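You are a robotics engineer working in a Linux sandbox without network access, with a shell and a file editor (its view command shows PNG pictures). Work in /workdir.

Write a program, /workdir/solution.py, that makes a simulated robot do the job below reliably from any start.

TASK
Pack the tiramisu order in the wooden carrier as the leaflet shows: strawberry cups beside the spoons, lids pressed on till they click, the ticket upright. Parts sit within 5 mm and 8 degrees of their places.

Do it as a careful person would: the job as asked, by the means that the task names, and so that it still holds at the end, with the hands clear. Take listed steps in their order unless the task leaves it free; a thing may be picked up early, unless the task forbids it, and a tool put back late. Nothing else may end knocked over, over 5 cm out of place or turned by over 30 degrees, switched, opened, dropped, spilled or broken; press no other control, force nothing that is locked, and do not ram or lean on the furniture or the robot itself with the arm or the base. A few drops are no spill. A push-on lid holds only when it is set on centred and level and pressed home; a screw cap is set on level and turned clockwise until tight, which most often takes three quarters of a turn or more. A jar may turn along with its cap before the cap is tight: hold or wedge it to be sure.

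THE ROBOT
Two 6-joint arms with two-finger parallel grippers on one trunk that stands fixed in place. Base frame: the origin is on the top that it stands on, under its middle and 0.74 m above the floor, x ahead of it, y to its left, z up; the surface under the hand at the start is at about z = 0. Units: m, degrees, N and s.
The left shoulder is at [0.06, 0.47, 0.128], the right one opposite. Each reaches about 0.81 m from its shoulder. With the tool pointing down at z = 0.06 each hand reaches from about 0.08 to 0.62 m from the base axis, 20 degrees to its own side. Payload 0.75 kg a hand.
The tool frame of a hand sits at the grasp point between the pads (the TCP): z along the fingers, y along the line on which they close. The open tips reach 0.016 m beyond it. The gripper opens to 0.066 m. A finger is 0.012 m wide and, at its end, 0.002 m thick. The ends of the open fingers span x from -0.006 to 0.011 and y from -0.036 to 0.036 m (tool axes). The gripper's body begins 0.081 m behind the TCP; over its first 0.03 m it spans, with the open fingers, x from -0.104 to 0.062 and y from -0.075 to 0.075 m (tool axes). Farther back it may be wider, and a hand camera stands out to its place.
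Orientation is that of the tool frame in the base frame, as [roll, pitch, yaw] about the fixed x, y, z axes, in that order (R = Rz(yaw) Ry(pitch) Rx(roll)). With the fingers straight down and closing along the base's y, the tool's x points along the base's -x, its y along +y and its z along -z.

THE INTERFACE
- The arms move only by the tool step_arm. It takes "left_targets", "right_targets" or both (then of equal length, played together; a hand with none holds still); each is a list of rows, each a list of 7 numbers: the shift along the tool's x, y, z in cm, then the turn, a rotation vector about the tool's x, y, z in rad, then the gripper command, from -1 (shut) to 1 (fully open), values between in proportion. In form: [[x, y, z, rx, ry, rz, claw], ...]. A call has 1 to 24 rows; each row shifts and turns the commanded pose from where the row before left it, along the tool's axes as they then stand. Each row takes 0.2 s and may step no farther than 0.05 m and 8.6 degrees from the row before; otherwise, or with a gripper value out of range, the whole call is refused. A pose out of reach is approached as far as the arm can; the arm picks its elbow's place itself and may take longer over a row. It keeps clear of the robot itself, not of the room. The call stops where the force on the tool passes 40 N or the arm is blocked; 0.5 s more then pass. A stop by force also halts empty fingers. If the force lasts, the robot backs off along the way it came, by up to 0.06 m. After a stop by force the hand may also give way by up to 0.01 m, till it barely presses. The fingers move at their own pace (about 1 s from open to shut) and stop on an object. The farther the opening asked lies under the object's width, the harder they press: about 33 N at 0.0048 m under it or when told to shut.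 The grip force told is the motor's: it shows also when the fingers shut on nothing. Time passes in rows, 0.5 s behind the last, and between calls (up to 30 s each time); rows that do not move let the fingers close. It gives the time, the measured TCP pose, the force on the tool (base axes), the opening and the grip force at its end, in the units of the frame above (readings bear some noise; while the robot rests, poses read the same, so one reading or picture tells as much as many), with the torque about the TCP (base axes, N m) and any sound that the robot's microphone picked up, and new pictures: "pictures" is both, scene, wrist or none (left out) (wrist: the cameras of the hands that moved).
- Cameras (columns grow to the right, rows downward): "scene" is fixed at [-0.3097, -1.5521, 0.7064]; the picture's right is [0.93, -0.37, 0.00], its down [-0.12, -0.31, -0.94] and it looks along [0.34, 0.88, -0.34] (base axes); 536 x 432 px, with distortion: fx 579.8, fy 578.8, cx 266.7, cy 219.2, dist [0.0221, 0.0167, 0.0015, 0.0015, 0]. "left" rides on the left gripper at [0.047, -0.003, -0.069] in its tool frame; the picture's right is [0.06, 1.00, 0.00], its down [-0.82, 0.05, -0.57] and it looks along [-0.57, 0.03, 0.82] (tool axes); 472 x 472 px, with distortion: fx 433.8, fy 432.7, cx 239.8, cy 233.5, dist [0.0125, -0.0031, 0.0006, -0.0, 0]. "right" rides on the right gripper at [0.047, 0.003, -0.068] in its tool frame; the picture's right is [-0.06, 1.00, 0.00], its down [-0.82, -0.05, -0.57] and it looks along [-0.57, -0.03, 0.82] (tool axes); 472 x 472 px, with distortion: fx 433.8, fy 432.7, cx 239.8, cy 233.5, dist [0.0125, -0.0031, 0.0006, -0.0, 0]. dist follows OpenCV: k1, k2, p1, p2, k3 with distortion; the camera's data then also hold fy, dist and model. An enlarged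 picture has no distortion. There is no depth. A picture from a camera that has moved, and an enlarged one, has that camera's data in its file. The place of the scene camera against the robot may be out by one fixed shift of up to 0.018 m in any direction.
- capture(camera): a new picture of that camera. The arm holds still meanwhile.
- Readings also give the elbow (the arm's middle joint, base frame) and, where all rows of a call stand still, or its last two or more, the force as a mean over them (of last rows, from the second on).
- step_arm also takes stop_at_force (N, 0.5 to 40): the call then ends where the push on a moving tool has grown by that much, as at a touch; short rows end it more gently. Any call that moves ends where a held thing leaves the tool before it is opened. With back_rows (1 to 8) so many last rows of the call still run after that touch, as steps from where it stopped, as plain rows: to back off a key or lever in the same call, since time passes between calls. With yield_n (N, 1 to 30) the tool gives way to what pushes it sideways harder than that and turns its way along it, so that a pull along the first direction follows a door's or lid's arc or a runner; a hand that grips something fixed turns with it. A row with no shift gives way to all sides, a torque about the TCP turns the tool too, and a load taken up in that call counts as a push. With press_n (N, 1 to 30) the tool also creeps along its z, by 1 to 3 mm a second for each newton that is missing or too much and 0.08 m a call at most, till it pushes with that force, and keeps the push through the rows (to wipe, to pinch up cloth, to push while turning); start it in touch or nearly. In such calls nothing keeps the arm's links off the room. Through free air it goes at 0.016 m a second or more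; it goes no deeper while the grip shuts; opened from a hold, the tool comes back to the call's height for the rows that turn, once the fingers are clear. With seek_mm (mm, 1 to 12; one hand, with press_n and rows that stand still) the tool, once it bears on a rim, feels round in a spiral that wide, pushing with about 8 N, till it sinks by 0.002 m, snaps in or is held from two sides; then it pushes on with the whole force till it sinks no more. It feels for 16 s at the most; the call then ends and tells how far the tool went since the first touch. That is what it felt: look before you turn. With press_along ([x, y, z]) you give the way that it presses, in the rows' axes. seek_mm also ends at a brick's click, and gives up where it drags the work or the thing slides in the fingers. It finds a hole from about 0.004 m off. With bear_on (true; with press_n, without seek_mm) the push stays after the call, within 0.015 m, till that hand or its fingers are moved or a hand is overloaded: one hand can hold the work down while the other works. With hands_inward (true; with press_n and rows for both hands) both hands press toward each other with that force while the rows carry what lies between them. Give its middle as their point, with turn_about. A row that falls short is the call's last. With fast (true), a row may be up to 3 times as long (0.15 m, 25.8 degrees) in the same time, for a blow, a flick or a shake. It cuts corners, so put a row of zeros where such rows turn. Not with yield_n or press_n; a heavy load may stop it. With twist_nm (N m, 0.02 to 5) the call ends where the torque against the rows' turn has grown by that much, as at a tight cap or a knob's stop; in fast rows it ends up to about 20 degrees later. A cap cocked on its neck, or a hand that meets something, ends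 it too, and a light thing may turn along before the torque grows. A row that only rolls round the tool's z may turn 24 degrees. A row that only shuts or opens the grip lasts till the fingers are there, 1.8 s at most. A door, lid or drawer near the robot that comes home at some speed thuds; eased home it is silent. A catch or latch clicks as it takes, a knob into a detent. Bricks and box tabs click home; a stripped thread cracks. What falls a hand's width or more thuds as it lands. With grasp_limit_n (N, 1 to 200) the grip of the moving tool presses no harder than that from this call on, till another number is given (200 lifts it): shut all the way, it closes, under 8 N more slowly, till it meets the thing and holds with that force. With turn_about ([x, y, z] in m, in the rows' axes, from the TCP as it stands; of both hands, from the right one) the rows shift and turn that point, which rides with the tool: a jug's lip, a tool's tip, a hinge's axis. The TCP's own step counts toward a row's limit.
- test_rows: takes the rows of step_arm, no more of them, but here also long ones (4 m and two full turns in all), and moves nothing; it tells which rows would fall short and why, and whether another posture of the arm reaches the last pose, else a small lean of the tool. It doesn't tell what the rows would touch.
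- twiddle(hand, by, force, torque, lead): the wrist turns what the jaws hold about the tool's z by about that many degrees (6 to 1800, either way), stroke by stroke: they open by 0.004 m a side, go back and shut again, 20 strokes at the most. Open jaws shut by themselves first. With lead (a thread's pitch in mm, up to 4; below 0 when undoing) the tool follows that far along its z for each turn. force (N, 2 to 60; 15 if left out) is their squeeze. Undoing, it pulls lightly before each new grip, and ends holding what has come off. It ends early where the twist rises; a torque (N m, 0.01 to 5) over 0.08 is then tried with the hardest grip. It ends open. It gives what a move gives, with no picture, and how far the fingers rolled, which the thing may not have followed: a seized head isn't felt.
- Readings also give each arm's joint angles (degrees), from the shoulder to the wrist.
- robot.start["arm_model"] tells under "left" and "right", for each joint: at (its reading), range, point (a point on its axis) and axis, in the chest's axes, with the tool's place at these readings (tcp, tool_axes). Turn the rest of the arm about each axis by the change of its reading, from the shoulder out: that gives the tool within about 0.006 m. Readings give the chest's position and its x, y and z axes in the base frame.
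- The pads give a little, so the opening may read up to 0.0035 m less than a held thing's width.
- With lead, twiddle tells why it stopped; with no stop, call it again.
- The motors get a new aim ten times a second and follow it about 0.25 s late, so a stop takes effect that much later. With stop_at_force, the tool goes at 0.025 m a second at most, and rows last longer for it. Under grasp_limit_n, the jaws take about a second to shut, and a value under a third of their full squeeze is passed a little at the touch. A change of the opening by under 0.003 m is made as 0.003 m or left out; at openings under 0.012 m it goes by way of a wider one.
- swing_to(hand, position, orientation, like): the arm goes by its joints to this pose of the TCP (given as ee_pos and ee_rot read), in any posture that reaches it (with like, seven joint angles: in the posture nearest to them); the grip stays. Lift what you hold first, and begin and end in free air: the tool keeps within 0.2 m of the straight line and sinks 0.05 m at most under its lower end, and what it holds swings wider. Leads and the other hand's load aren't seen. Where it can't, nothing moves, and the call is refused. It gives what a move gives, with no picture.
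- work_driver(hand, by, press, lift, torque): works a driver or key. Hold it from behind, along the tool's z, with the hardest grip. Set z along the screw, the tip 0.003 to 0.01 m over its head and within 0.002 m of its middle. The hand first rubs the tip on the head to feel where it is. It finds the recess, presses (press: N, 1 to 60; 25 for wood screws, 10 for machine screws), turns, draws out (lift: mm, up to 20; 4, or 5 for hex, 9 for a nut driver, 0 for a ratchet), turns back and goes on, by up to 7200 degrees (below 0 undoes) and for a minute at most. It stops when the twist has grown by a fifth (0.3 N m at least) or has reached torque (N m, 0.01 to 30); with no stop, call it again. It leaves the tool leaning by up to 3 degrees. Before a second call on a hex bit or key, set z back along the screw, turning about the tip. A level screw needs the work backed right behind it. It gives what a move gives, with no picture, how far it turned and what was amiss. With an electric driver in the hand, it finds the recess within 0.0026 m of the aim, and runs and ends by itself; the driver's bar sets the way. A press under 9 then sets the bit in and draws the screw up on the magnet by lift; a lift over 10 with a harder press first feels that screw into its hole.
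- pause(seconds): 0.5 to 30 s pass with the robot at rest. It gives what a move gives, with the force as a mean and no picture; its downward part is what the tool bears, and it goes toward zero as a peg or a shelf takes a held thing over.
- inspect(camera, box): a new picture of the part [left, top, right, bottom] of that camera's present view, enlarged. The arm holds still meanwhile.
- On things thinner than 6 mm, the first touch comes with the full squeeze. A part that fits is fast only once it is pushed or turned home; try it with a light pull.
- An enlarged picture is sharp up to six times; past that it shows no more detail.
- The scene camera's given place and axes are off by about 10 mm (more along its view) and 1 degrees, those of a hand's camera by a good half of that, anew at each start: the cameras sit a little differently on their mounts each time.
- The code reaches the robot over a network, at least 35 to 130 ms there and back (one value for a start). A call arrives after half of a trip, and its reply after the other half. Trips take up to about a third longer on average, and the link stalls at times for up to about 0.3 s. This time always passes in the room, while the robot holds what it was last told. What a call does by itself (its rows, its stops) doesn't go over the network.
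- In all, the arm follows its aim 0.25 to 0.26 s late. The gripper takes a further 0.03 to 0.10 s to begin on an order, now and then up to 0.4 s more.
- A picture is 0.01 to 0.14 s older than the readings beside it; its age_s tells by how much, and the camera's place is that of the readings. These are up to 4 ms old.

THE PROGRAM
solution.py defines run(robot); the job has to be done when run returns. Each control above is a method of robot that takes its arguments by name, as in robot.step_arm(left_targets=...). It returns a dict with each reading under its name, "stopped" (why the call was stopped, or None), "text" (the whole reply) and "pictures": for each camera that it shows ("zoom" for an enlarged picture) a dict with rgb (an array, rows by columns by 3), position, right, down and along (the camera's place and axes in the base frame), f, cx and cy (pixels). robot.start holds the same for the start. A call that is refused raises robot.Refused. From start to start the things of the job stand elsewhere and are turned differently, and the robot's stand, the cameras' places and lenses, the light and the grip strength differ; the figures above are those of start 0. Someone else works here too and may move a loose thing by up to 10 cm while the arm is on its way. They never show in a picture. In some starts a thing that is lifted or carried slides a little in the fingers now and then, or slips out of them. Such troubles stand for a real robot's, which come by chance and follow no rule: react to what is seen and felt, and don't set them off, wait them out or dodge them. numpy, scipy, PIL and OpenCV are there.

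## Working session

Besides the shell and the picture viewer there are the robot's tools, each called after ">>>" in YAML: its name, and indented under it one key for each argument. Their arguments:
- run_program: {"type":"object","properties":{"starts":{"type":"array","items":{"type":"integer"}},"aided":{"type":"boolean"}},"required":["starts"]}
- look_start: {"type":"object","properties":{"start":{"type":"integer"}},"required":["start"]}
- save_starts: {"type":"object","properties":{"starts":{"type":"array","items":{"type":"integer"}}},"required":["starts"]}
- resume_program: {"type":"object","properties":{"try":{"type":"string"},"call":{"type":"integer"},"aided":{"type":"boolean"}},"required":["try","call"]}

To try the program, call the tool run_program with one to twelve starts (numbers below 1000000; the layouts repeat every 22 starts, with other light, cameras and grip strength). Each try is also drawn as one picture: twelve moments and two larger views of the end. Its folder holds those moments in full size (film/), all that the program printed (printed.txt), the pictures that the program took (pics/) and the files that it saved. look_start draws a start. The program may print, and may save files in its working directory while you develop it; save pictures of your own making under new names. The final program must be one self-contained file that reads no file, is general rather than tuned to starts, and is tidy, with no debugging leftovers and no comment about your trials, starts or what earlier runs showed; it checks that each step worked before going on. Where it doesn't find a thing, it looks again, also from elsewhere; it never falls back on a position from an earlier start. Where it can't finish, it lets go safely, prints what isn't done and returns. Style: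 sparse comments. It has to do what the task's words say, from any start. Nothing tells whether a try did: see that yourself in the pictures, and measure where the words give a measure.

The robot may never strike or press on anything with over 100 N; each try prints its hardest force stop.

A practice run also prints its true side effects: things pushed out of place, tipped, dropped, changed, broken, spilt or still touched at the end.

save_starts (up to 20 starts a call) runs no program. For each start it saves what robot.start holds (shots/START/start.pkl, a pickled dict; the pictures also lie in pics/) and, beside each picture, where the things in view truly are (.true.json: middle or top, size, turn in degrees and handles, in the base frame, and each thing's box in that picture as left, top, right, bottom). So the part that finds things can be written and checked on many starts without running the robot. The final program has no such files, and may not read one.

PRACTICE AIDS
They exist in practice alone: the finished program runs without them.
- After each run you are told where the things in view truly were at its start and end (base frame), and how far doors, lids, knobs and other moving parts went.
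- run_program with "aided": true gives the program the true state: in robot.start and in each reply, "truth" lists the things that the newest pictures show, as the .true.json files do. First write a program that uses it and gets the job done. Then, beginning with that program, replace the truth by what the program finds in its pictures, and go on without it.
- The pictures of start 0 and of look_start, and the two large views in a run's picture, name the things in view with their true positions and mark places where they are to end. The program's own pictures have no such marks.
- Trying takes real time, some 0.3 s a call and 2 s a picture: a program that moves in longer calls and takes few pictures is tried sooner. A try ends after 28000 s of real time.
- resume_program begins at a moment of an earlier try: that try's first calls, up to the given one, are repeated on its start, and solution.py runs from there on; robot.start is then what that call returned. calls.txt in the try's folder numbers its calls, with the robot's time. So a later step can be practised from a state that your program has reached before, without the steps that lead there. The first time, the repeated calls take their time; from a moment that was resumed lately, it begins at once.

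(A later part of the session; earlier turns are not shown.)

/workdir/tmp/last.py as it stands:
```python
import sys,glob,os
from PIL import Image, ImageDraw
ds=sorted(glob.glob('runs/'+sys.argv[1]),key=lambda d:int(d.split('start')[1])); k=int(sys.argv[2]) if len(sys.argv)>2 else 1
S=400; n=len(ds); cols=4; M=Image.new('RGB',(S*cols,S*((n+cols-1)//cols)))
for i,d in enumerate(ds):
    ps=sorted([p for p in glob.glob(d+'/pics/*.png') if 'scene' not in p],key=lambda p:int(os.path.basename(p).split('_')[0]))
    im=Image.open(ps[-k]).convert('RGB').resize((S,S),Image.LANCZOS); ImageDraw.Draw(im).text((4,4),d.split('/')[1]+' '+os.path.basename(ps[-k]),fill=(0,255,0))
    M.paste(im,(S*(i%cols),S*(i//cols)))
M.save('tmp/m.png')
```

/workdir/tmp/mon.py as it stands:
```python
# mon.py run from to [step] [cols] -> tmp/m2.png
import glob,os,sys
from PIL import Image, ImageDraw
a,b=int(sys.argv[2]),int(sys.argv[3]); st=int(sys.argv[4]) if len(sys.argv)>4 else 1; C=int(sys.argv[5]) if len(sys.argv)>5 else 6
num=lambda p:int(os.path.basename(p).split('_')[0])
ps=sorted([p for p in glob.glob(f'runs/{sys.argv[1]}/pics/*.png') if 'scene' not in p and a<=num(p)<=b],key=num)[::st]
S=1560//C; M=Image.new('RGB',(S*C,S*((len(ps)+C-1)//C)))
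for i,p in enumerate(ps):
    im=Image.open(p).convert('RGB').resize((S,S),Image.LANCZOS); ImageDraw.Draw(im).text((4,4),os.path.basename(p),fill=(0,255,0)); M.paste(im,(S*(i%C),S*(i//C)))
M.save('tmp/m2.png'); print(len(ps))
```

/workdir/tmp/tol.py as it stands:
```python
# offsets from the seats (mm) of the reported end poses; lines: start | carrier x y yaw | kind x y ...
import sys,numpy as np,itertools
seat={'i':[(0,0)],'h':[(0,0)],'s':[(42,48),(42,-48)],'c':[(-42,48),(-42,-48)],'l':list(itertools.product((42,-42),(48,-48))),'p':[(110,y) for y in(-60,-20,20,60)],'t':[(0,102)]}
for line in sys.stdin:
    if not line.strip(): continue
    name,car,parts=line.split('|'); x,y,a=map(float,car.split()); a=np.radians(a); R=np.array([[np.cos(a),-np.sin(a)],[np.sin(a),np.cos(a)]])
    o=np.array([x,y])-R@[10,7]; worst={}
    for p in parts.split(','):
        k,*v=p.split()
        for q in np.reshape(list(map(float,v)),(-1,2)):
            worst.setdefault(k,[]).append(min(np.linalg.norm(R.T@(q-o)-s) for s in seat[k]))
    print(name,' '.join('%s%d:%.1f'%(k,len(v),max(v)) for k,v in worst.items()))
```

View /workdir/runs/059_start6017/film.png

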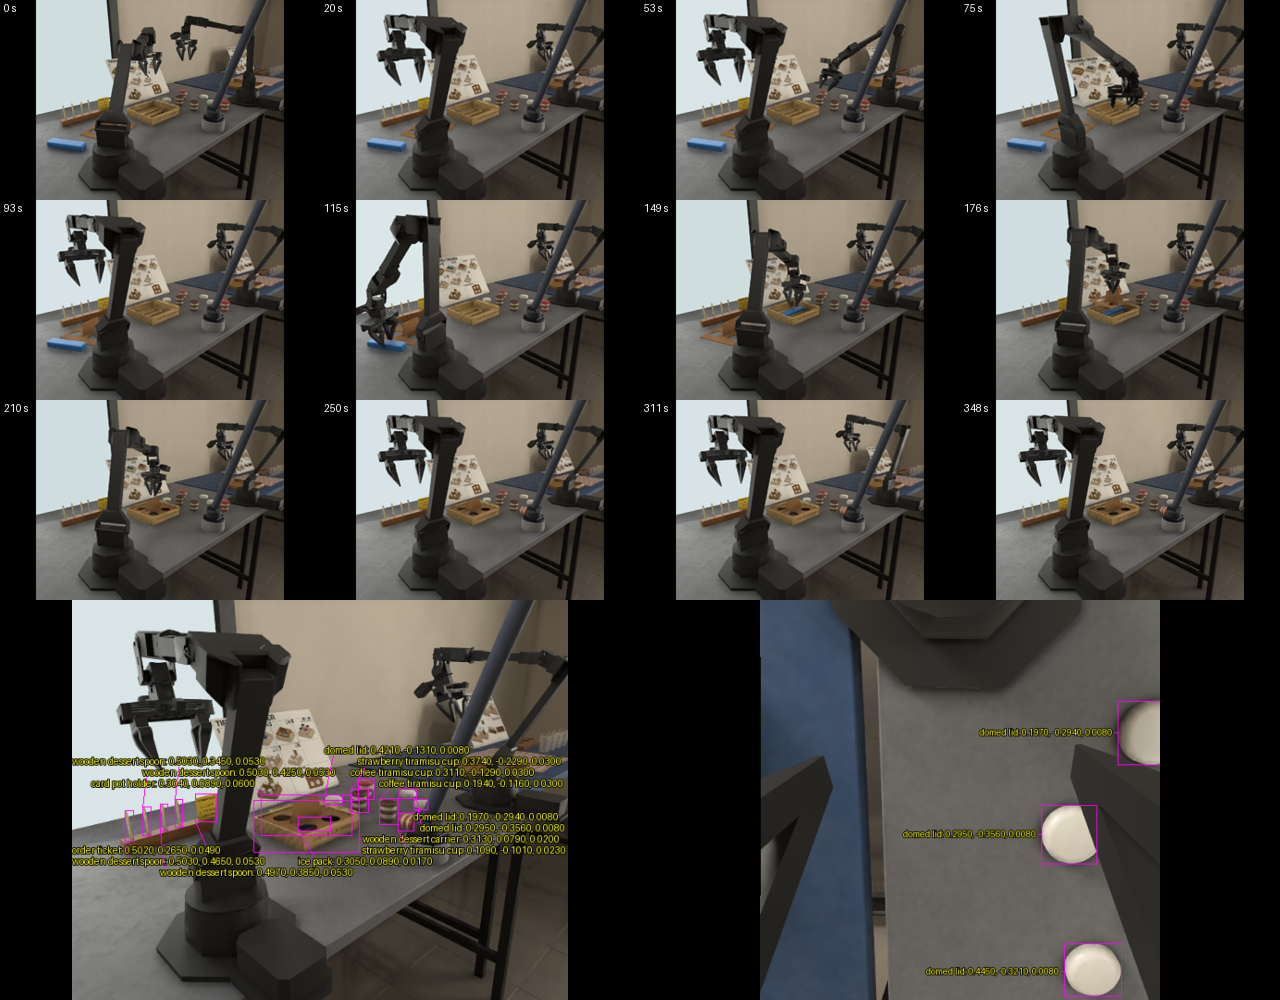

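```bash
cd /workdir && python3 tmp/mon.py 059_start6017 170 214 1 4; cat src/g_*.py | head -330
```

```text
10

# ---------------------------------------------------------------- choosing grips

class Hold:
    """A way to take a part; lengths in mm."""

    def __init__(self, headings, height, depth, width, opening, squeeze, back=0, cost=0.0):
        self.headings = np.array(headings) * DEG  # of the tool in the part's frame
        self.height, self.back = height * MM, back * MM  # of the grip on the part
        self.pad = np.array([2 * MM, 0, TIP - depth * MM])  # of the grip on the tool
        self.width, self.opening, self.squeeze, self.cost = width * MM, opening * MM, squeeze, cost
        self.thin = width < 3  # the hand's own camera then sees the part edge on
        self.turns = pose(np.zeros((len(headings), 3)), about(2, self.headings - self.headings[0]))

    def grasps(self, tilt):
        point = about(2, self.headings[0]) @ [-self.back, 0, self.height + 4 * MM * abs(np.sin(tilt))]
        return self.turns @ downward(point, self.headings[0], tilt) @ pose(-self.pad)


ANY = range(0, 360, 15)
CUP_HOLD = Hold(ANY, 57, 13, 51, 66, 10)
HOLDS = {ICE: [Hold((0, 180), 17.5, 5, 36, 52, 20)], HOLDER: [Hold((0, 180), 46, 10, 4, 26, 20)],
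         STRAWBERRY: [CUP_HOLD], COFFEE: [CUP_HOLD], LID: [Hold(ANY, 7, 4, 56, 66, 10)],
         SPOON: [Hold((90, 270), 84, 9, 2, 22, 20), Hold((0, 180), 82, 7, 17, 36, 15, cost=0.8)],
         TICKET: [Hold((0, 180), 74, 9, 0.6, 22, 20), Hold((0, 180), 74, 9, 0.6, 22, 20, back=20, cost=0.3)]}
# how high over its seat a part meets its opening, and how well centred it must be there along x and y (mm)
ENTRY = {ICE: (8, 1.2, 0.7), HOLDER: (9, 0.6, 0.6), STRAWBERRY: (29, 1.3, 1.3), COFFEE: (29, 1.3, 1.3),
         LID: (7, 0.8, 0.8), SPOON: (32, 0.5, 2), TICKET: (20, 0.9, 0.5)}
TILTS = np.arange(-48, 49, 8) * DEG
# where one arm may leave a thing for the other, or hold it out
SPOTS = np.array([flat(x, y) for x in np.arange(0.1, 0.55, 0.04) for y in np.arange(-0.2, 0.21, 0.04)])
MEETINGS = np.array([flat(x, y, yaw * DEG, 0.12) for x in (0.22, 0.3, 0.38) for y in (-0.08, 0, 0.08) for yaw in ANY])


def effort(room, arm, poses, thing, opening, leeway=0):
    """How awkward each tool pose is for taking or leaving a thing; infinite where it can't be had."""
    q = arm.angles(poses)
    strain = np.maximum(arm.strain(q), arm.strain(arm.angles(raised(poses, 0.045))))
    cost = np.where(strain < 0.97 + 0.12 * leeway, 3 * np.maximum(strain - 0.4, 0) ** 2, np.inf)
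    cost += 0.2 * (q[:, 5] / np.pi) ** 2 + 0.6 * (1 + poses[:, 2, 2]) + arm.shyness(q)
    cost += 2 * np.maximum(0, -poses[:, 1, 3] * np.sign(arm.shoulder[1]))
    ok = np.isfinite(cost)
    gap = clearance(arm, poses[ok], hand_balls(opening), room.obstacles(arm, thing, partner_at=[]), -1)
    cost[ok] += np.where(gap > (0.5 - 2 * leeway) * MM, np.maximum(1 - gap / 0.012, 0) ** 2, np.inf)
    return cost


def turn_cost(kind, angle):
    """The ticket should keep its printed side the way the leaflet shows."""
    return (kind is TICKET) * 0.6 * (1 - np.cos(angle))


def plan(room, thing, source, target):
    """The cost, arm, hold and grasp of the best way to carry a thing between two poses in one go."""
    best = np.inf, None, None, None
    for arm, hold, tilt in itertools.product(room.arms, HOLDS[thing.kind], TILTS):
        grasps = hold.grasps(tilt)
        end_on = (thing.kind in FLAT) * np.exp(-((tilt / DEG + 35) / 14) ** 2)  # as its camera would see it
        cost = hold.cost + end_on + effort(room, arm, source @ grasps, thing, hold.opening)
        if cost.min() < best[0]:
            turning = turn_cost(thing.kind, hold.headings[:, None] - hold.headings)
            cost += (effort(room, arm, target @ grasps, thing, hold.opening) + turning).min(1)
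            if cost.min() < best[0]:
                best = cost.min(), arm, hold, grasps[cost.argmin()]
    return best


def plan_handover(room, thing, hold, target):
    """The giving arm and its grasp, where it holds the thing out, and the other arm's grasp."""
    grasps, options = np.vstack([hold.grasps(tilt * DEG) for tilt in range(24, 65, 8)]), []

    def ways(arm, ends):
        costs = np.min([effort(room, arm, end @ grasps, thing, hold.opening) + extra for end, extra in ends], axis=0)
        return [(grasp, cost + effort(room, arm, MEETINGS @ grasp, thing, hold.opening))
                for grasp, cost in zip(grasps, costs) if cost < np.inf]

    for giver in room.arms:
        ends = zip(target @ hold.turns, turn_cost(thing.kind, hold.headings))
        for (first, a), (second, b) in itertools.product(ways(giver, [(thing.T, 0)]), ways(giver.partner, ends)):
            meeting = MEETINGS[np.argmin(a + b)]
            passing = pose(np.outer(np.linspace(-0.04, 0.04, 5), UP)) @ meeting @ second
            gap = clearance(giver.partner, passing, hand_balls(OPEN), [(hand_solids(OPEN), False, meeting @ first)])
            if gap.min() > 0.01 and min(a + b) < np.inf:
                options.append((min(a + b) - 30 * gap.min(), giver, first, meeting, second))
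    if not options:
        raise Trouble(f"the {thing.kind.name} can't be brought to its place")
    return min(options, key=lambda option: option[0])[1:]


def best_turn(room, arm, target):
    """Of the turns in which the held thing looks the same, the easiest one at the target."""
    thing, hold = arm.load, arm.hold
    cost = effort(room, arm, target @ hold.turns @ inv(arm.grip), thing, hold.opening, leeway=1)
    cost += turn_cost(thing.kind, hold.headings - hold.headings[0])
    if np.isinf(cost.min()):
        raise Blocked(f"the {thing.kind.name} can't be brought to its place")
    return hold.turns[cost.argmin()]


def seats(kind):
    """Where parts of a kind belong, in the carrier's frame."""
    holes = [flat(x * MM, y * MM, 0, FLOOR) for x, y in HOLES]
    return {ICE: [pose(UP * FLOOR)], HOLDER: [pose(UP * LEDGE)], STRAWBERRY: holes[:2], COFFEE: holes[2:],
            LID: [raised(hole, LID_SEAT) for hole in holes],
            SPOON: [flat(110.15 * MM, y * MM, 0, SPOON_FLOOR) for y in SPOON_SLOTS[::-1]],
            TICKET: [flat(0, 102 * MM, 0, TICKET_FLOOR)]}[kind]
```

View /workdir/tmp/m2.png

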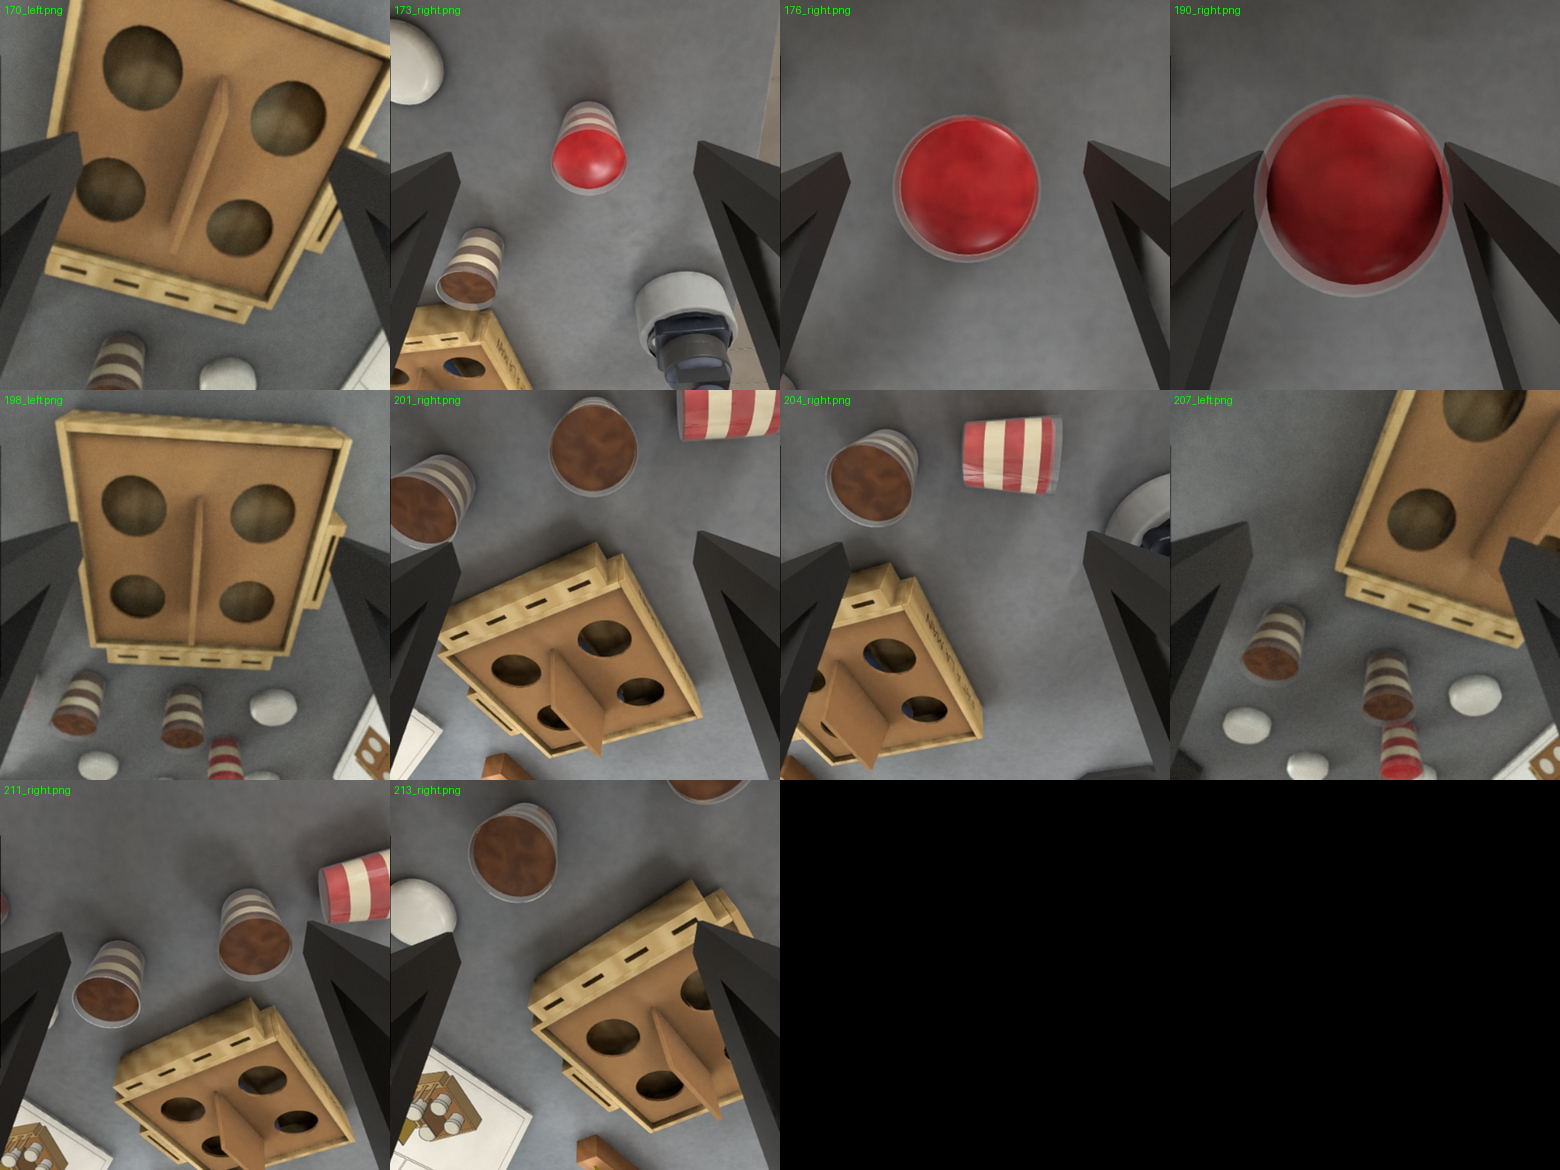

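```bash
cd /workdir && python3 tmp/tol.py <<'EOF'
6012|311 13 45|h 309 1,c 244 6,s 303 66,t 237 73,l 244 6,l 312 -62,l 303 66
6013|316 90 -92|h 309 100,c 263 146,s 258 60,c 360 140,s 356 58,p 324 -11,p 283 -8,p 243 -8,t 409 96,l 356 58,l 263 146,l 360 140,l 258 60
6014|319 66 -84|i 311 75,h 311 76,c 353 124,s 266 28,c 259 115,s 364 39,p 344 -32,p 304 -38,p 261 -41,t 413 86,l 266 28,l 259 115,l 364 39,l 353 124
6015|321 73 178|i 331 79,h 330 81,c 373 128,s 287 34,c 372 31,s 290 132,p 220 26,p 222 66,p 222 106,p 223 141,t 328 -25,l 373 128,l 287 34,l 290 132,l 372 31
6016|319 -11 -91|h 311 -1,c 265 43,s 260 -41,c 360 39,s 359 -43,p 253 -111,p 292 -111,p 333 -112,t 415 -4,l 359 -43,l 260 -41,l 360 39,l 265 43
6018|308 69 -98|i 304 80,h 302 81,c 355 118,s 247 45,c 259 129,s 345 33,p 310 -32,p 265 -27,p 230 -22,t 404 66,l 345 33,l 355 118,l 247 45
6019|339 100 -74|h 330 109,c 364 161,s 388 81,c 273 138,p 376 7,p 341 -4,p 299 -16,p 414 17,t 427 134,l 273 138,l 364 161,l 388 81,l 293 55
6020|369 67 -94|i 364 78,h 362 78,c 411 117,s 408 34,c 317 124,s 312 40,p 337 -30,p 293 -27,p 377 -33,t 466 69,l 317 124,l 411 117,l 408 34,l 312 40
6021|377 56 79|i 381 44,h 383 46,c 326 14,s 437 76,s 342 97,p 341 165,p 384 157,p 424 150,p 460 144,t 283 65,l 437 76,l 326 14,l 342 97,l 423 -4
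EOF
python3 tmp/last.py '059_*' 9; grep -i -H "slip" runs/*/printed.txt | cut -c1-170 | awk -F: '!s[$1]++' | tail -40; ls src; wc -l src/*
```

```text
6012 h1:0.1 c1:1.5 s1:2.1 t1:0.3 l3:2.1
6013 h1:0.4 c2:2.1 s2:1.9 p3:2.7 t1:2.4 l4:2.1
6014 i1:0.2 h1:0.8 c2:3.0 s2:1.7 p3:2.2 t1:0.6 l4:3.0
6015 i1:0.7 h1:1.8 c2:2.6 s2:3.1 p4:2.9 t1:2.7 l4:3.1
6016 h1:1.2 c2:1.6 s2:3.6 p3:3.0 t1:1.6 l4:3.6
6018 i1:1.5 h1:1.2 c2:3.3 s2:2.1 p3:3.0 t1:0.6 l3:3.3
6019 h1:1.4 c2:3.4 s1:0.9 p4:3.8 t1:1.9 l4:3.4
6020 i1:1.4 h1:0.9 c2:2.7 s2:1.8 p3:2.4 t1:2.0 l4:2.7
6021 i1:1.3 h1:1.5 c1:1.5 s2:2.0 p4:3.2 t1:1.4 l4:2.5
a_math.py
b_shapes.py
b_things.py
c_vision.py
d_arm.py
e_room.py
f_survey.py
g_plan.py
h_hand.py
i_job.py
  144 src/a_math.py
  187 src/b_shapes.py
   49 src/b_things.py
  228 src/c_vision.py
  238 src/d_arm.py
  238 src/e_room.py
  278 src/f_survey.py
  106 src/g_plan.py
  308 src/h_hand.py
  195 src/i_job.py
 1971 total
```

View /workdir/tmp/m.png

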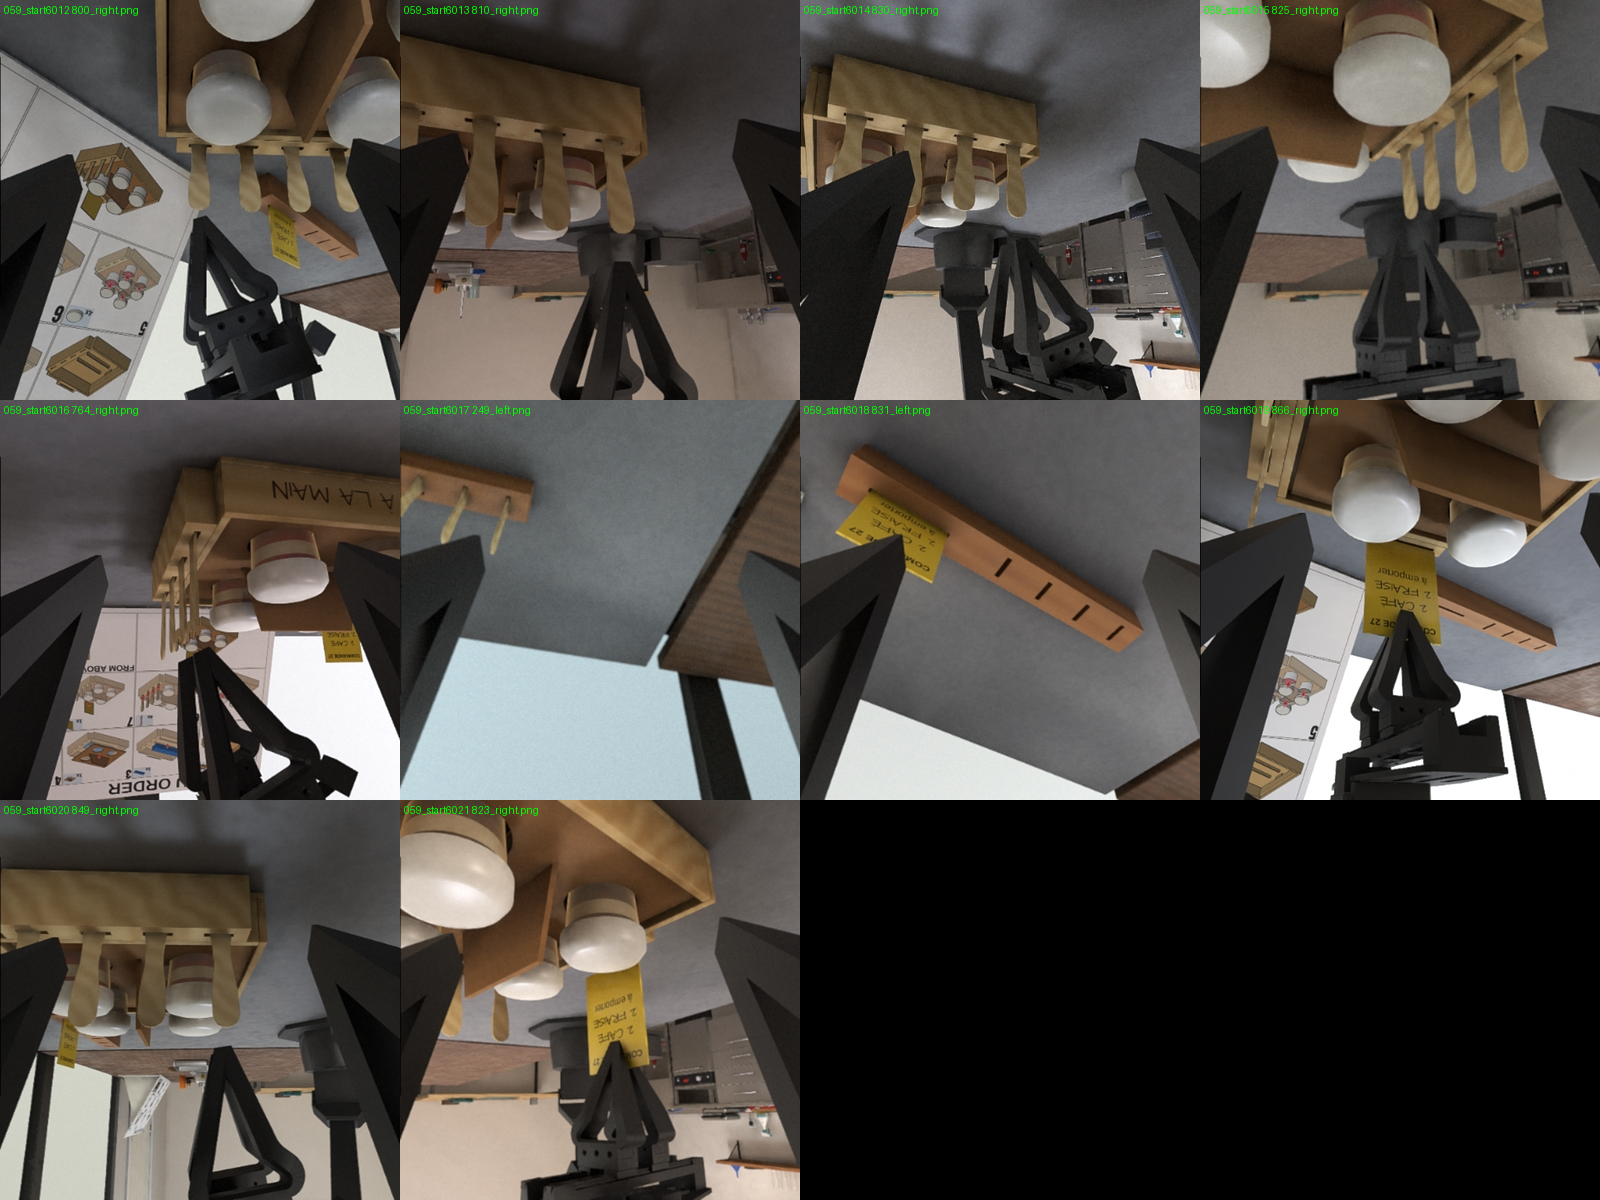

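```bash
cd /workdir && cat src/h_hand.py; cat tmp/logger.py; grep -h -i "recover\|trouble" runs/0[3-5]*/printed.txt | sed 's/^[0-9. ]*//' | cut -c1-110 | sort | uniq -c | sort -rn | head -30
```

```text
# ---------------------------------------------------------------- handling

RIGID = spread(0.2, 0.2, 0.2, 0.05, 0.05, 0.05)
LEANING = spread(2, 2, 0.3, 3.5, 3.5, 2.5)
COCKED = spread(3, 3, 3, 8, 8, 2.5)
ROUGHLY = np.eye(2) / (1.5 * MM)
# where to aim, one after the other, at an opening that a part doesn't enter
AIMS = np.array([(0, 0), (0, 0), (1, 1), (0, 0), (-1, -1), (1, -1), (-1, 1), (2, 1.5), (-2, -1.5)]) * 0.8 * MM


def watch(room, arm, target, flaw, partner_at=None, ranges=(0.24, 0.3, 0.38)):
    """Brings a camera to see a point, from an easy posture whose view has little flaw; False if there is none."""
    poses = room.vantages(arm, target, ranges, partner_at)
    q, blank = arm.angles(poses), room.blank(arm)
    cost = 4 * np.linalg.norm(target - (poses @ arm.mount)[:, :3, 3], axis=1) + [flaw(blank.moved(at)) for at in q]
    cost += arm.strain(q) + arm.shyness(q) + 0.08 * q[:, 5] ** 2 + 0.1 * np.abs(q - arm.q).sum(1)
    for T in poses[np.argsort(cost)[:6]]:
        try:
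            room.travel(arm, T)
            return True
        except Blocked:
            continue
    return False


def track(room, view):
    """Fits the carrier in a picture and follows it where it has been shifted."""
    carrier = room.carrier
    fit = sight(room, view, carrier, carrier.T, RIGID)
    for cov, doubt in (spread(4, 4, 0.1, 0.1, 0.1, 2), None), (ROUGH, None), (RIGID, UNTRIED):
        if fit.support < 0.85:
            wider = sight(room, view, carrier, carrier.T, cov, doubt)
            if wider.support > fit.support + 0.08 and wider.count > fit.count:
                fit = wider
    if fit.good and fit.count > 60:
        T = upright(fit, CARRIER)
        shift = np.linalg.norm(untwist(inv(carrier.T) @ T) * [1, 1, 1, 0, 0, 0.1])
        room.put(carrier, blend(carrier.T, T, [np.clip(shift / (4 * MM), 0.4, 1)])[0])
    elif fit.support < 0.5 and len(fit.outline()[0]) > 120:
        raise Moved("the carrier isn't where it was")
    return fit


def squared(grip, hold):
    """A part's pose in the tool's frame, once the pads have centred it and turned a thin one into their plane."""
    if hold.thin:
        normal = grip[:3, :3] @ about(2, hold.headings[0])[:, 1]
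        grip = pose(hold.pad, rot(np.cross(normal, [0, np.sign(normal[1]), 0]))) @ pose(-hold.pad) @ grip
    return shifted(grip, [0, -carry(grip, UP * hold.height)[1], 0])


def slack(arm, scale):
    """How far the held thing may have slid in the fingers, as a covariance."""
    out_of_plane = 0.25 if arm.hold.thin else 0.8
    cov = spread(3 * scale, out_of_plane / 2, 3 * scale, out_of_plane, 4 * scale, out_of_plane)
    spin = 4 * (arm.load.kind is SPOON and not arm.hold.thin)
    return seen_from(pose(-arm.hold.pad) @ arm.grip, cov) + spread(0, 0, 0, 0, 0, spin)


def regard(room, arm, view):
    """Measures how the held thing sits in the fingers, and how uncertain that is; False if that doesn't show."""
    arm.loose, least = slack(arm, 1), 0.5
    if arm.hold.thin:
        arm.grip = squared(arm.grip, arm.hold)
        return False
    T = arm.tool(view.q) @ arm.grip
    for cov in arm.loose, slack(arm, 3):
        fit = sight(room, view, arm.load, T, cov, RIGID)
        if fit.edged > least and fit.support > 0.3 and fit.count >= 12:
            arm.grip, arm.loose = arm.mount @ fit.M, fit.cov + spread(0.4, 0.4, 0.4, 0.3, 0.3, 0.3)
            least = fit.edged + 0.1
        if fit.edged > 0.75:
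            break
    return least > 0.5


def footing(T, z):
    """The upright pose, on the level z, of a part that may lean in a slot."""
    return flat(*carry(T, UP * 14 * MM)[:2], yaw_of(T), z)


def faintness(room, fit, kind):
    """A cost for a view that shows little of a flat thing's outline, or shows a spoon against the wood."""
    shown = len(fit.outline()[0])
    fit.behind.append((CARRIER.solids, inv(fit.view.camera) @ room.carrier.T, kind is SPOON))
    return 120 / (shown + len(fit.outline()[0]) + 20)


def peer(room, arm, thing, near):
    """Brings the camera to where a flat thing shows well, in a posture not far from a given one."""
    top = raised(pose(), 1.6 * thing.kind.height)

    def flaw(view):
        fit = expect(room, view, thing, thing.T, LEANING)
        faint = faintness(room, fit, thing.kind)
        unknown = np.sqrt(np.diag(seen_from(top, fit.foresee()))[:3].sum())
        return unknown / MM + faint + 0.5 * np.abs(view.q - near).sum()

    return watch(room, arm, thing.middle, flaw, ranges=(0.17, 0.21, 0.26))


def pick(room, arm, thing, hold, grasp):
    gate = np.max(thing.kind.solids, (0, 1))[2] - hold.height + TIP - hold.pad[2] + 2 * MM
    above = raised(thing.T @ grasp, gate + 0.016)
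    if not (thing.kind in FLAT and peer(room, arm, thing, arm.angles(above))):
        room.travel(arm, above)
    cov = STILL if not thing.base else COCKED if thing.kind.round else LEANING
    fit = sight(room, room.look(arm), thing, thing.T, cov)
    if not fit.good or apart(fit.T, thing.T) > 0.02:
        raise Trouble(f"the {thing.kind.name} isn't where it was")
    room.put(thing, footing(fit.T, thing.T[2, 3]), thing.base)
    if thing.kind in FLAT:
        room.travel(arm, raised(fit.T @ grasp, gate + 0.016))
    if hold.opening < OPEN:
        arm.fingers(hold.opening)
    arm.glide(raised(fit.T @ grasp, gate + 0.012))
    if arm.descend(fit.T @ grasp, hold.pad, gate, ROUGHLY) < 3 * MM:
        arm.fingers(0, grasp_limit_n=hold.squeeze)
    if not max(hold.width / 4, hold.width - 6 * MM) < arm.width < hold.width + 2.5 * MM:
        withdraw(arm, hold)
        raise Trouble(f"the fingers missed the {thing.kind.name}")
    arm.load, arm.hold, arm.pickup = thing, hold, arm.tool()
    arm.grip = squared(inv(arm.pickup) @ fit.T, hold)
    room.put(thing, footing(arm.pickup @ arm.grip, thing.T[2, 3]), thing.base)
    if arm.partner.load is thing:
        withdraw(arm.partner, hold)
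        room.park(arm.partner)
    arm.glide(raised(arm.tool(), 0.04), 0.012)
    regard(room, arm, room.look(arm))
    if thing.kind in LONG and apart(inv(arm.grip), grasp) > 0.008:
        room.put(thing, footing(arm.pickup @ arm.grip, thing.T[2, 3]), thing.base)
        raise Trouble(f"the {thing.kind.name} isn't held by its middle")


def hand_over(room, ticket, target):
    """Takes the ticket with one hand and passes it to the other, whose arm it returns."""
    hold = HOLDS[TICKET][1]
    giver, first, meeting, second = plan_handover(room, ticket, hold, target)
    room.park(giver.partner)
    pick(room, giver, ticket, hold, first)
    room.travel(giver, meeting @ inv(giver.grip))
    origin, ticket.T = ticket.T, giver.tool() @ giver.grip
    try:
        pick(room, giver.partner, ticket, hold, second)
    finally:
        room.put(ticket, origin, ticket.base)
    return giver.partner


def take(room, thing, target):
    """Gets a thing into a hand that can bring it to a pose, and returns that arm."""
    if room.carrying(thing):
        room.park(room.carrying(thing).partner)
        return room.carrying(thing)
    _, arm, hold, grasp = plan(room, thing, thing.T, target)
    if not arm and thing.kind is TICKET:
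        return hand_over(room, thing, target)
    if not arm:
        raise Trouble(f"the {thing.kind.name} can't be brought to its place")
    room.park(arm.partner)
    pick(room, arm, thing, hold, grasp)
    return arm


def onlook(room, arm, relative):
    """Brings the other camera to where it adds most to what the holding hand's own will see."""
    thing, carrier = arm.load, room.carrier
    held = carrier.T @ relative
    tool = held @ inv(arm.grip)
    own = expect(room, room.blank(arm).moved(arm.angles(tool)), carrier, carrier.T, RIGID)
    ours = arm.loose + seen_from(relative, own.foresee())

    def flaw(view):
        theirs = seen_from(relative, expect(room, view, carrier, carrier.T, RIGID, None, [tool]).foresee() + RIGID)
        fit = expect(room, view, thing, held, ours + theirs, RIGID, [tool])
        gain = ours @ np.linalg.inv(ours + theirs)
        unknown = np.sqrt(np.diag(ours - gain @ (ours + theirs - fit.foresee()) @ gain.T)[:2])
        faint = faintness(room, fit, thing.kind) if thing.kind in FLAT else 0
        return 2.5 * np.linalg.norm(unknown / ENTRY[thing.kind][1:] / MM) + 1.5 * faint

    watch(room, arm.partner, held[:3, 3], flaw, [arm.tool(), tool, raised(tool, -0.04)])


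def align(room, arm):
    """Looks with both cameras. Returns where the arm should take the carrier to be, going by the held thing,
    and whether a camera has seen how that sits in the fingers."""
    carrier, view, side = room.carrier, room.look(arm), room.look(arm.partner)
    base = track(room, side)
    known = regard(room, arm, view)
    held = arm.tool() @ arm.grip
    own = sight(room, view, carrier, carrier.T, RIGID)
    if own.support > 0.45 and own.count >= 10:
        relative, cov = inv(own.T) @ held, own.cov
    else:
        relative, cov = inv(carrier.T) @ held, seen_from(inv(arm.tool()) @ carrier.T, arm.doubt)
    theirs = seen_from(relative, base.cov + RIGID)
    allowances = [arm.loose] if known else [arm.loose, slack(arm, 3)]
    least, slid, off = 0, np.zeros(6), np.zeros(6)
    for loose in allowances if base.good else ():
        ours = loose + seen_from(relative, cov)
        seen = sight(room, side, arm.load, base.T @ relative, ours + theirs, RIGID)
        change = untwist(inv(seen.guess) @ seen.M)
        if seen.good and seen.support > least and (seen.count >= 45 or np.linalg.norm(change[:3]) < 4 * MM):
            surprise = np.linalg.solve(ours + theirs, change)
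            least, slid, off = seen.support + 0.08, loose @ surprise, ours @ surprise
    arm.grip = arm.grip @ twist(slid)
    return arm.tool() @ arm.grip @ inv(relative @ twist(off)), known or least > 0


def seated(room, arm, seat):
    """Whether the cameras find the held thing down on its seat all round."""
    relative = inv(align(room, arm)[0] @ seat) @ arm.tool() @ arm.grip
    return relative[2, 3] + np.abs(relative[2, :2]) @ arm.load.kind.solids[0][1, :2] < 5 * MM


def lower(room, arm, seat, target):
    """Lowers the held thing into its opening; unless it is then home, it is lifted straight out again."""
    entry, *within = np.array(ENTRY[arm.load.kind]) * MM
    gauge, above, home = target[:2, :2].T / np.c_[within], raised(target, entry + 12 * MM), False
    if (arm.tool() @ arm.grip - target)[2, 3] < entry + 7 * MM:
        arm.glide(above @ inv(arm.grip), 0.01)
    height = arm.descend(target @ inv(arm.grip), arm.grip[:3, 3], entry, gauge)
    try:
        home = arm.clicked or (height < max(5 * MM, entry - 4 * MM) and seated(room, arm, seat))
    finally:
        if not home:
            arm.glide(above @ inv(arm.grip), 0.01)
    return home


def withdraw(arm, hold):
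    arm.load = None
    arm.relax()
    arm.fingers(hold.opening)
    arm.glide(raised(arm.tool(), 0.04), 0.012)


def approach(room, arm, down, rise):
    """Brings the tool that high over a pose, or nearer to the shoulder where that is out of easy reach."""
    poses = np.array([raised(drawn_in(arm, down, pull), rise) for pull in np.arange(0, 0.1, 0.015)])
    room.travel(arm, poses[np.argmax(arm.strain(arm.angles(poses)) < 0.85)])


def place(room, arm, seat):
    """Puts the held thing on its seat in the carrier, with the other hand's camera looking on."""
    thing, carrier = arm.load, room.carrier
    seat = seat @ best_turn(room, arm, carrier.T @ seat)
    hover = max(ENTRY[thing.kind][0] * MM, 0.04 - seat[2, 3]) + 0.016
    aims, alarms = list(AIMS), 0
    for viewpoint in range(5):
        approach(room, arm, carrier.T @ seat @ inv(arm.grip), max(hover, 0.08 - seat[2, 3]))
        onlook(room, arm, raised(seat, hover))
        try:
            track(room, room.look(arm.partner))
            arm.glide(raised(carrier.T @ seat, hover) @ inv(arm.grip))
            for aim in aims[:3]:
                base, seen = align(room, arm)
                if not seen and viewpoint < 2:
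                    break
                if lower(room, arm, seat, base @ seat @ flat(*aim)):
                    room.put(thing, carrier.T @ seat, carrier)
                    return withdraw(arm, arm.hold)
                del aims[0]
        except Moved:
            alarms += 1
            if alarms > 1:  # a single view may be a poor one
                raise
        if not aims:
            break
        arm.partner.failures.append(arm.partner.q)
    raise Trouble(f"the {thing.kind.name} won't go in")


def set_down(arm, target, gate):
    """Lowers the held thing by feel, trying to either side of a slot, and lets it go."""
    across = np.eye(2)[np.argmin(arm.load.kind.solids[0][1, :2])]
    for offset in np.array([0, 2, -2, 4, -4, 1, -1, 3, -3]) * 0.85 * MM:
        goal = target @ flat(*across * offset) @ inv(arm.grip)
        arm.glide(raised(goal, gate + 0.012), 0.01)
        if arm.descend(goal, arm.grip[:3, 3], gate, ROUGHLY * 2) < 5 * MM:
            break
    withdraw(arm, arm.hold)


def put_back(room, arm):
    """Returns the held thing to where it was taken from."""
    thing = arm.load
    room.park(arm.partner)
    try:
        target = thing.T @ best_turn(room, arm, thing.T)
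    except Blocked:  # it has turned so far in the fingers that it can't be held level
        target = arm.pickup @ arm.grip
    approach(room, arm, target @ inv(arm.grip), 0.05)
    regard(room, arm, room.look(arm))
    gates = {None: 5 * MM, room.rack: RACK_TOP - RACK_FLOOR, room.carrier: ENTRY[thing.kind][0] * MM}
    set_down(arm, target, gates[thing.base])


def press_on(arm, lid):
    """Presses a lid home with the shut fingertips; True if it clicks."""
    tip = np.array([2.6 * MM, 0, TIP])
    goal = shifted(arm.tool(), carry(lid.T, UP * 15 * MM) - carry(arm.tool(), tip))
    arm.fingers(0, grasp_limit_n=10)
    arm.descend(goal, tip, 0.008, ROUGHLY * 0.6)
    arm.press(tip)
    arm.glide(raised(goal, 0.04))
    return arm.clicked

import pickle as _pk, sys as _sys, traceback as _tb, time as _time
def wrap(a): return (a+np.pi)%(2*np.pi)-np.pi
_U=np.repeat([1000,1/DEG],3)
class _S: states={}; log=[]; fits=[]; t=0; truth={}; n=0
class _Log:
    def __init__(s, robot):
        s._r=robot; s.start=robot.start; s.Refused=robot.Refused; _S.log=[('start',{},s._slim(robot.start))]
    def _slim(s,r):
        r=dict(r); r['pictures']={k:{**p,'rgb':cv2.imencode('.png',np.ascontiguousarray(p['rgb']))[1]} for k,p in r.get('pictures',{}).items()}; return r
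    def __getattr__(s,name):
        def call(**k):
            r=getattr(s._r,name)(**k); _S.log.append((name,k,s._slim(r))); _S.t=r.get('t',_S.t)
            odd={a:b for a,b in r.items() if b is not None and not isinstance(b,np.ndarray) and a not in ('t','text','pictures','truth','stopped','stops so far') and not a.startswith('stopped') and not a.startswith(('left_','right_','chest','left joints','right joints'))}
            if r.get('stopped') or (odd and name!='capture'): _p('!!',name,r.get('stopped'),odd)
            return r
        return call
def _p(*a): print('%4d %5.0f'%(len(_S.log)-1,_S.t),*a)
_vi=View.__init__
def _view(s,picture,arm): s.i=len(_S.log)-1; _vi(s,picture,arm)
View.__init__=_view
_set=Fit.settle
def _se(s,reach): s.reach=reach; return _set(s,reach)
Fit.settle=_se
_sight=sight
def sight(room,view,thing,T,cov,doubt=None):
    f=_sight(room,view,thing,T,cov,doubt); a=view.arm
    _S.fits.append(dict(i=view.i,hand=a.hand,q=view.q,width=view.width,mount=a.mount,errors=a.errors,grey=a.grey,table=a.table,kind=thing.kind.name,guess=f.guess,prior=f.prior,reach=f.reach,behind=f.behind,M=f.M,support=f.support,count=f.count,good=f.good))
    if _S.n:
        tr=_S.log[view.i][2].get('truth'); e=''
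        if tr:
            tr=tr['things'] if isinstance(tr,dict) else tr; c=carry(f.T,np.mean([np.min(thing.kind.solids,(0,1)),np.max(thing.kind.solids,(0,1))],0)*([0,0,1] if thing.kind is not CARRIER else 1))
            t=min([t for t in tr if thing.kind.name.split()[-1 if thing.kind.name[0]=='p' else 0] in t['name']],key=lambda t:np.linalg.norm(t['centre']-c),default=None)
            if t: e='tru %s y%.0f t%s'%((c-t['centre'])*1e3,wrap(yaw_of(f.T)-t['yaw']*DEG)/DEG,t['tilt'])
        _p('   fit#%d'%(len(_S.fits)-1),a.hand[0],thing.kind.name[:6],'OK' if f.good else 'BAD','%.2f/%.2f'%(f.support,f.edged),f.count,untwist(inv(T)@f.T)*_U,e)
    return f
_desc=Arm.descend; _corr=Arm.correct
def _de(s,goal,point,gate,within):
    tr=[]; ps=[s.push(point)]
    def co(s,e,p): r=_corr(s,e,p); tr.append(s.error(goal,point)*_U); ps.append(s.push(point)); return r
    Arm.correct=co; tr.append(s.error(goal,point)*_U)
    try: r=_desc(s,goal,point,gate,within)
    finally: Arm.correct=_corr
    _p('   descend gate %.0f:'%(gate*1e3),' '.join('%.1f/%.1f'%(-e[2],np.hypot(*e[:2]))+('!%.0f'%(p-np.median(ps)) if abs(p-np.median(ps))>2.5 else '') for e,p in zip(tr,ps)),tr[-1][3:]); return r
Arm.descend=_de
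_fing=Arm.fingers
def _fi(s,w,**k):
    r=_fing(s,w,**k)
    if w==0: _p('   shut %.1f F %s'%(s.width*1e3,r[s.hand+'_finger_force']))
    return r
Arm.fingers=_fi
_prs=Arm.press
def _pr(s,point):
    n=len(_S.log); T=s.tool(); _prs(s,point); _p('   press',*[np.array(r[2][s.hand+'_wrist_force']).round().astype(int) for r in _S.log[n:]],s.error(T,point)*_U)
Arm.press=_pr
def _wrap(name):
    f=globals()[name]
    def g(*a,**k):
        if name not in ('track','lower','place'): _p(name,*[x.hand if isinstance(x,Arm) else x.kind.name if isinstance(x,Thing) else x.name if isinstance(x,Kind) else '' for x in a],*(['tilt %.0f w%.0f'%(-np.arcsin(a[4][2,0])/DEG,a[3].width*1e3)] if name=='pick' else []))
        if name=='pack': _S.states[len(_S.log)-1]=_state(a[0])
        try: r=f(*a,**k)
        except Trouble as e: _p(name,'TROUBLE',e); raise
        if name=='survey': _S.n=1; _S.room=a[0]; _p('carrier',a[0].carrier.T[:2,3],yaw_of(a[0].carrier.T)/DEG,[t.kind.name for t in a[0].things if t.T is None])
        if name=='check' and not a[1].seen_home: _p('UNSEEN')
        if isinstance(r,(bool,np.bool_)): _p(' ',name,'->',r)
        return r
    globals()[name]=g
for _n in ('survey','pack','pick','place','lower','check','search','put_back','recover','press_on','track','hand_over','relay'):
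    if _n in globals(): _wrap(_n)
def _state(R):
    ix=lambda t: None if t is None else R.things.index(t)
    return _pk.dumps(dict(arms=[{k:v for k,v in vars(a).items() if k not in ('robot','partner','load','hold')} for a in R.arms],things=[{**{k:v for k,v in vars(t).items() if k not in ('kind','base')},'base':ix(t.base)} for t in R.things]))
_run=run
def run(robot):
    np.set_printoptions(suppress=True,precision=1,linewidth=200,floatmode='fixed')
    r=_Log(robot); out=_sys.stdout; _sys.stdout=open('out.txt','w',buffering=1); t0=_time.time()
    import builtins
    def pr(*a): builtins.print(*a); builtins.print(*a,file=out)
    globals()['print']=lambda *a,**k: builtins.print(*a,**k) if k or _sys._getframe(1).f_code.co_name=='_p' else pr(*a)
    try: _run(r)
    except BaseException:
        print(_tb.format_exc(),flush=True); print(_tb.format_exc()[-300:],file=out)
    finally:
        _p('end, real %.0f s'%(_time.time()-t0)); _sys.stdout=out; _pk.dump(_S.log,open('log.pkl','wb')); _pk.dump(_S.fits,open('fits.pkl','wb')); _pk.dump(_S.states,open('states.pkl','wb'))
      2 raise Trouble(f"the {thing.kind.name} isn't where it was")
      2 <run_path>.Trouble: the spoon isn't where it was
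      1 raise Trouble(f"a move of the {self.hand} arm was refused") from refusal
      1 <run_path>.Trouble: a move of the left arm was refused
```

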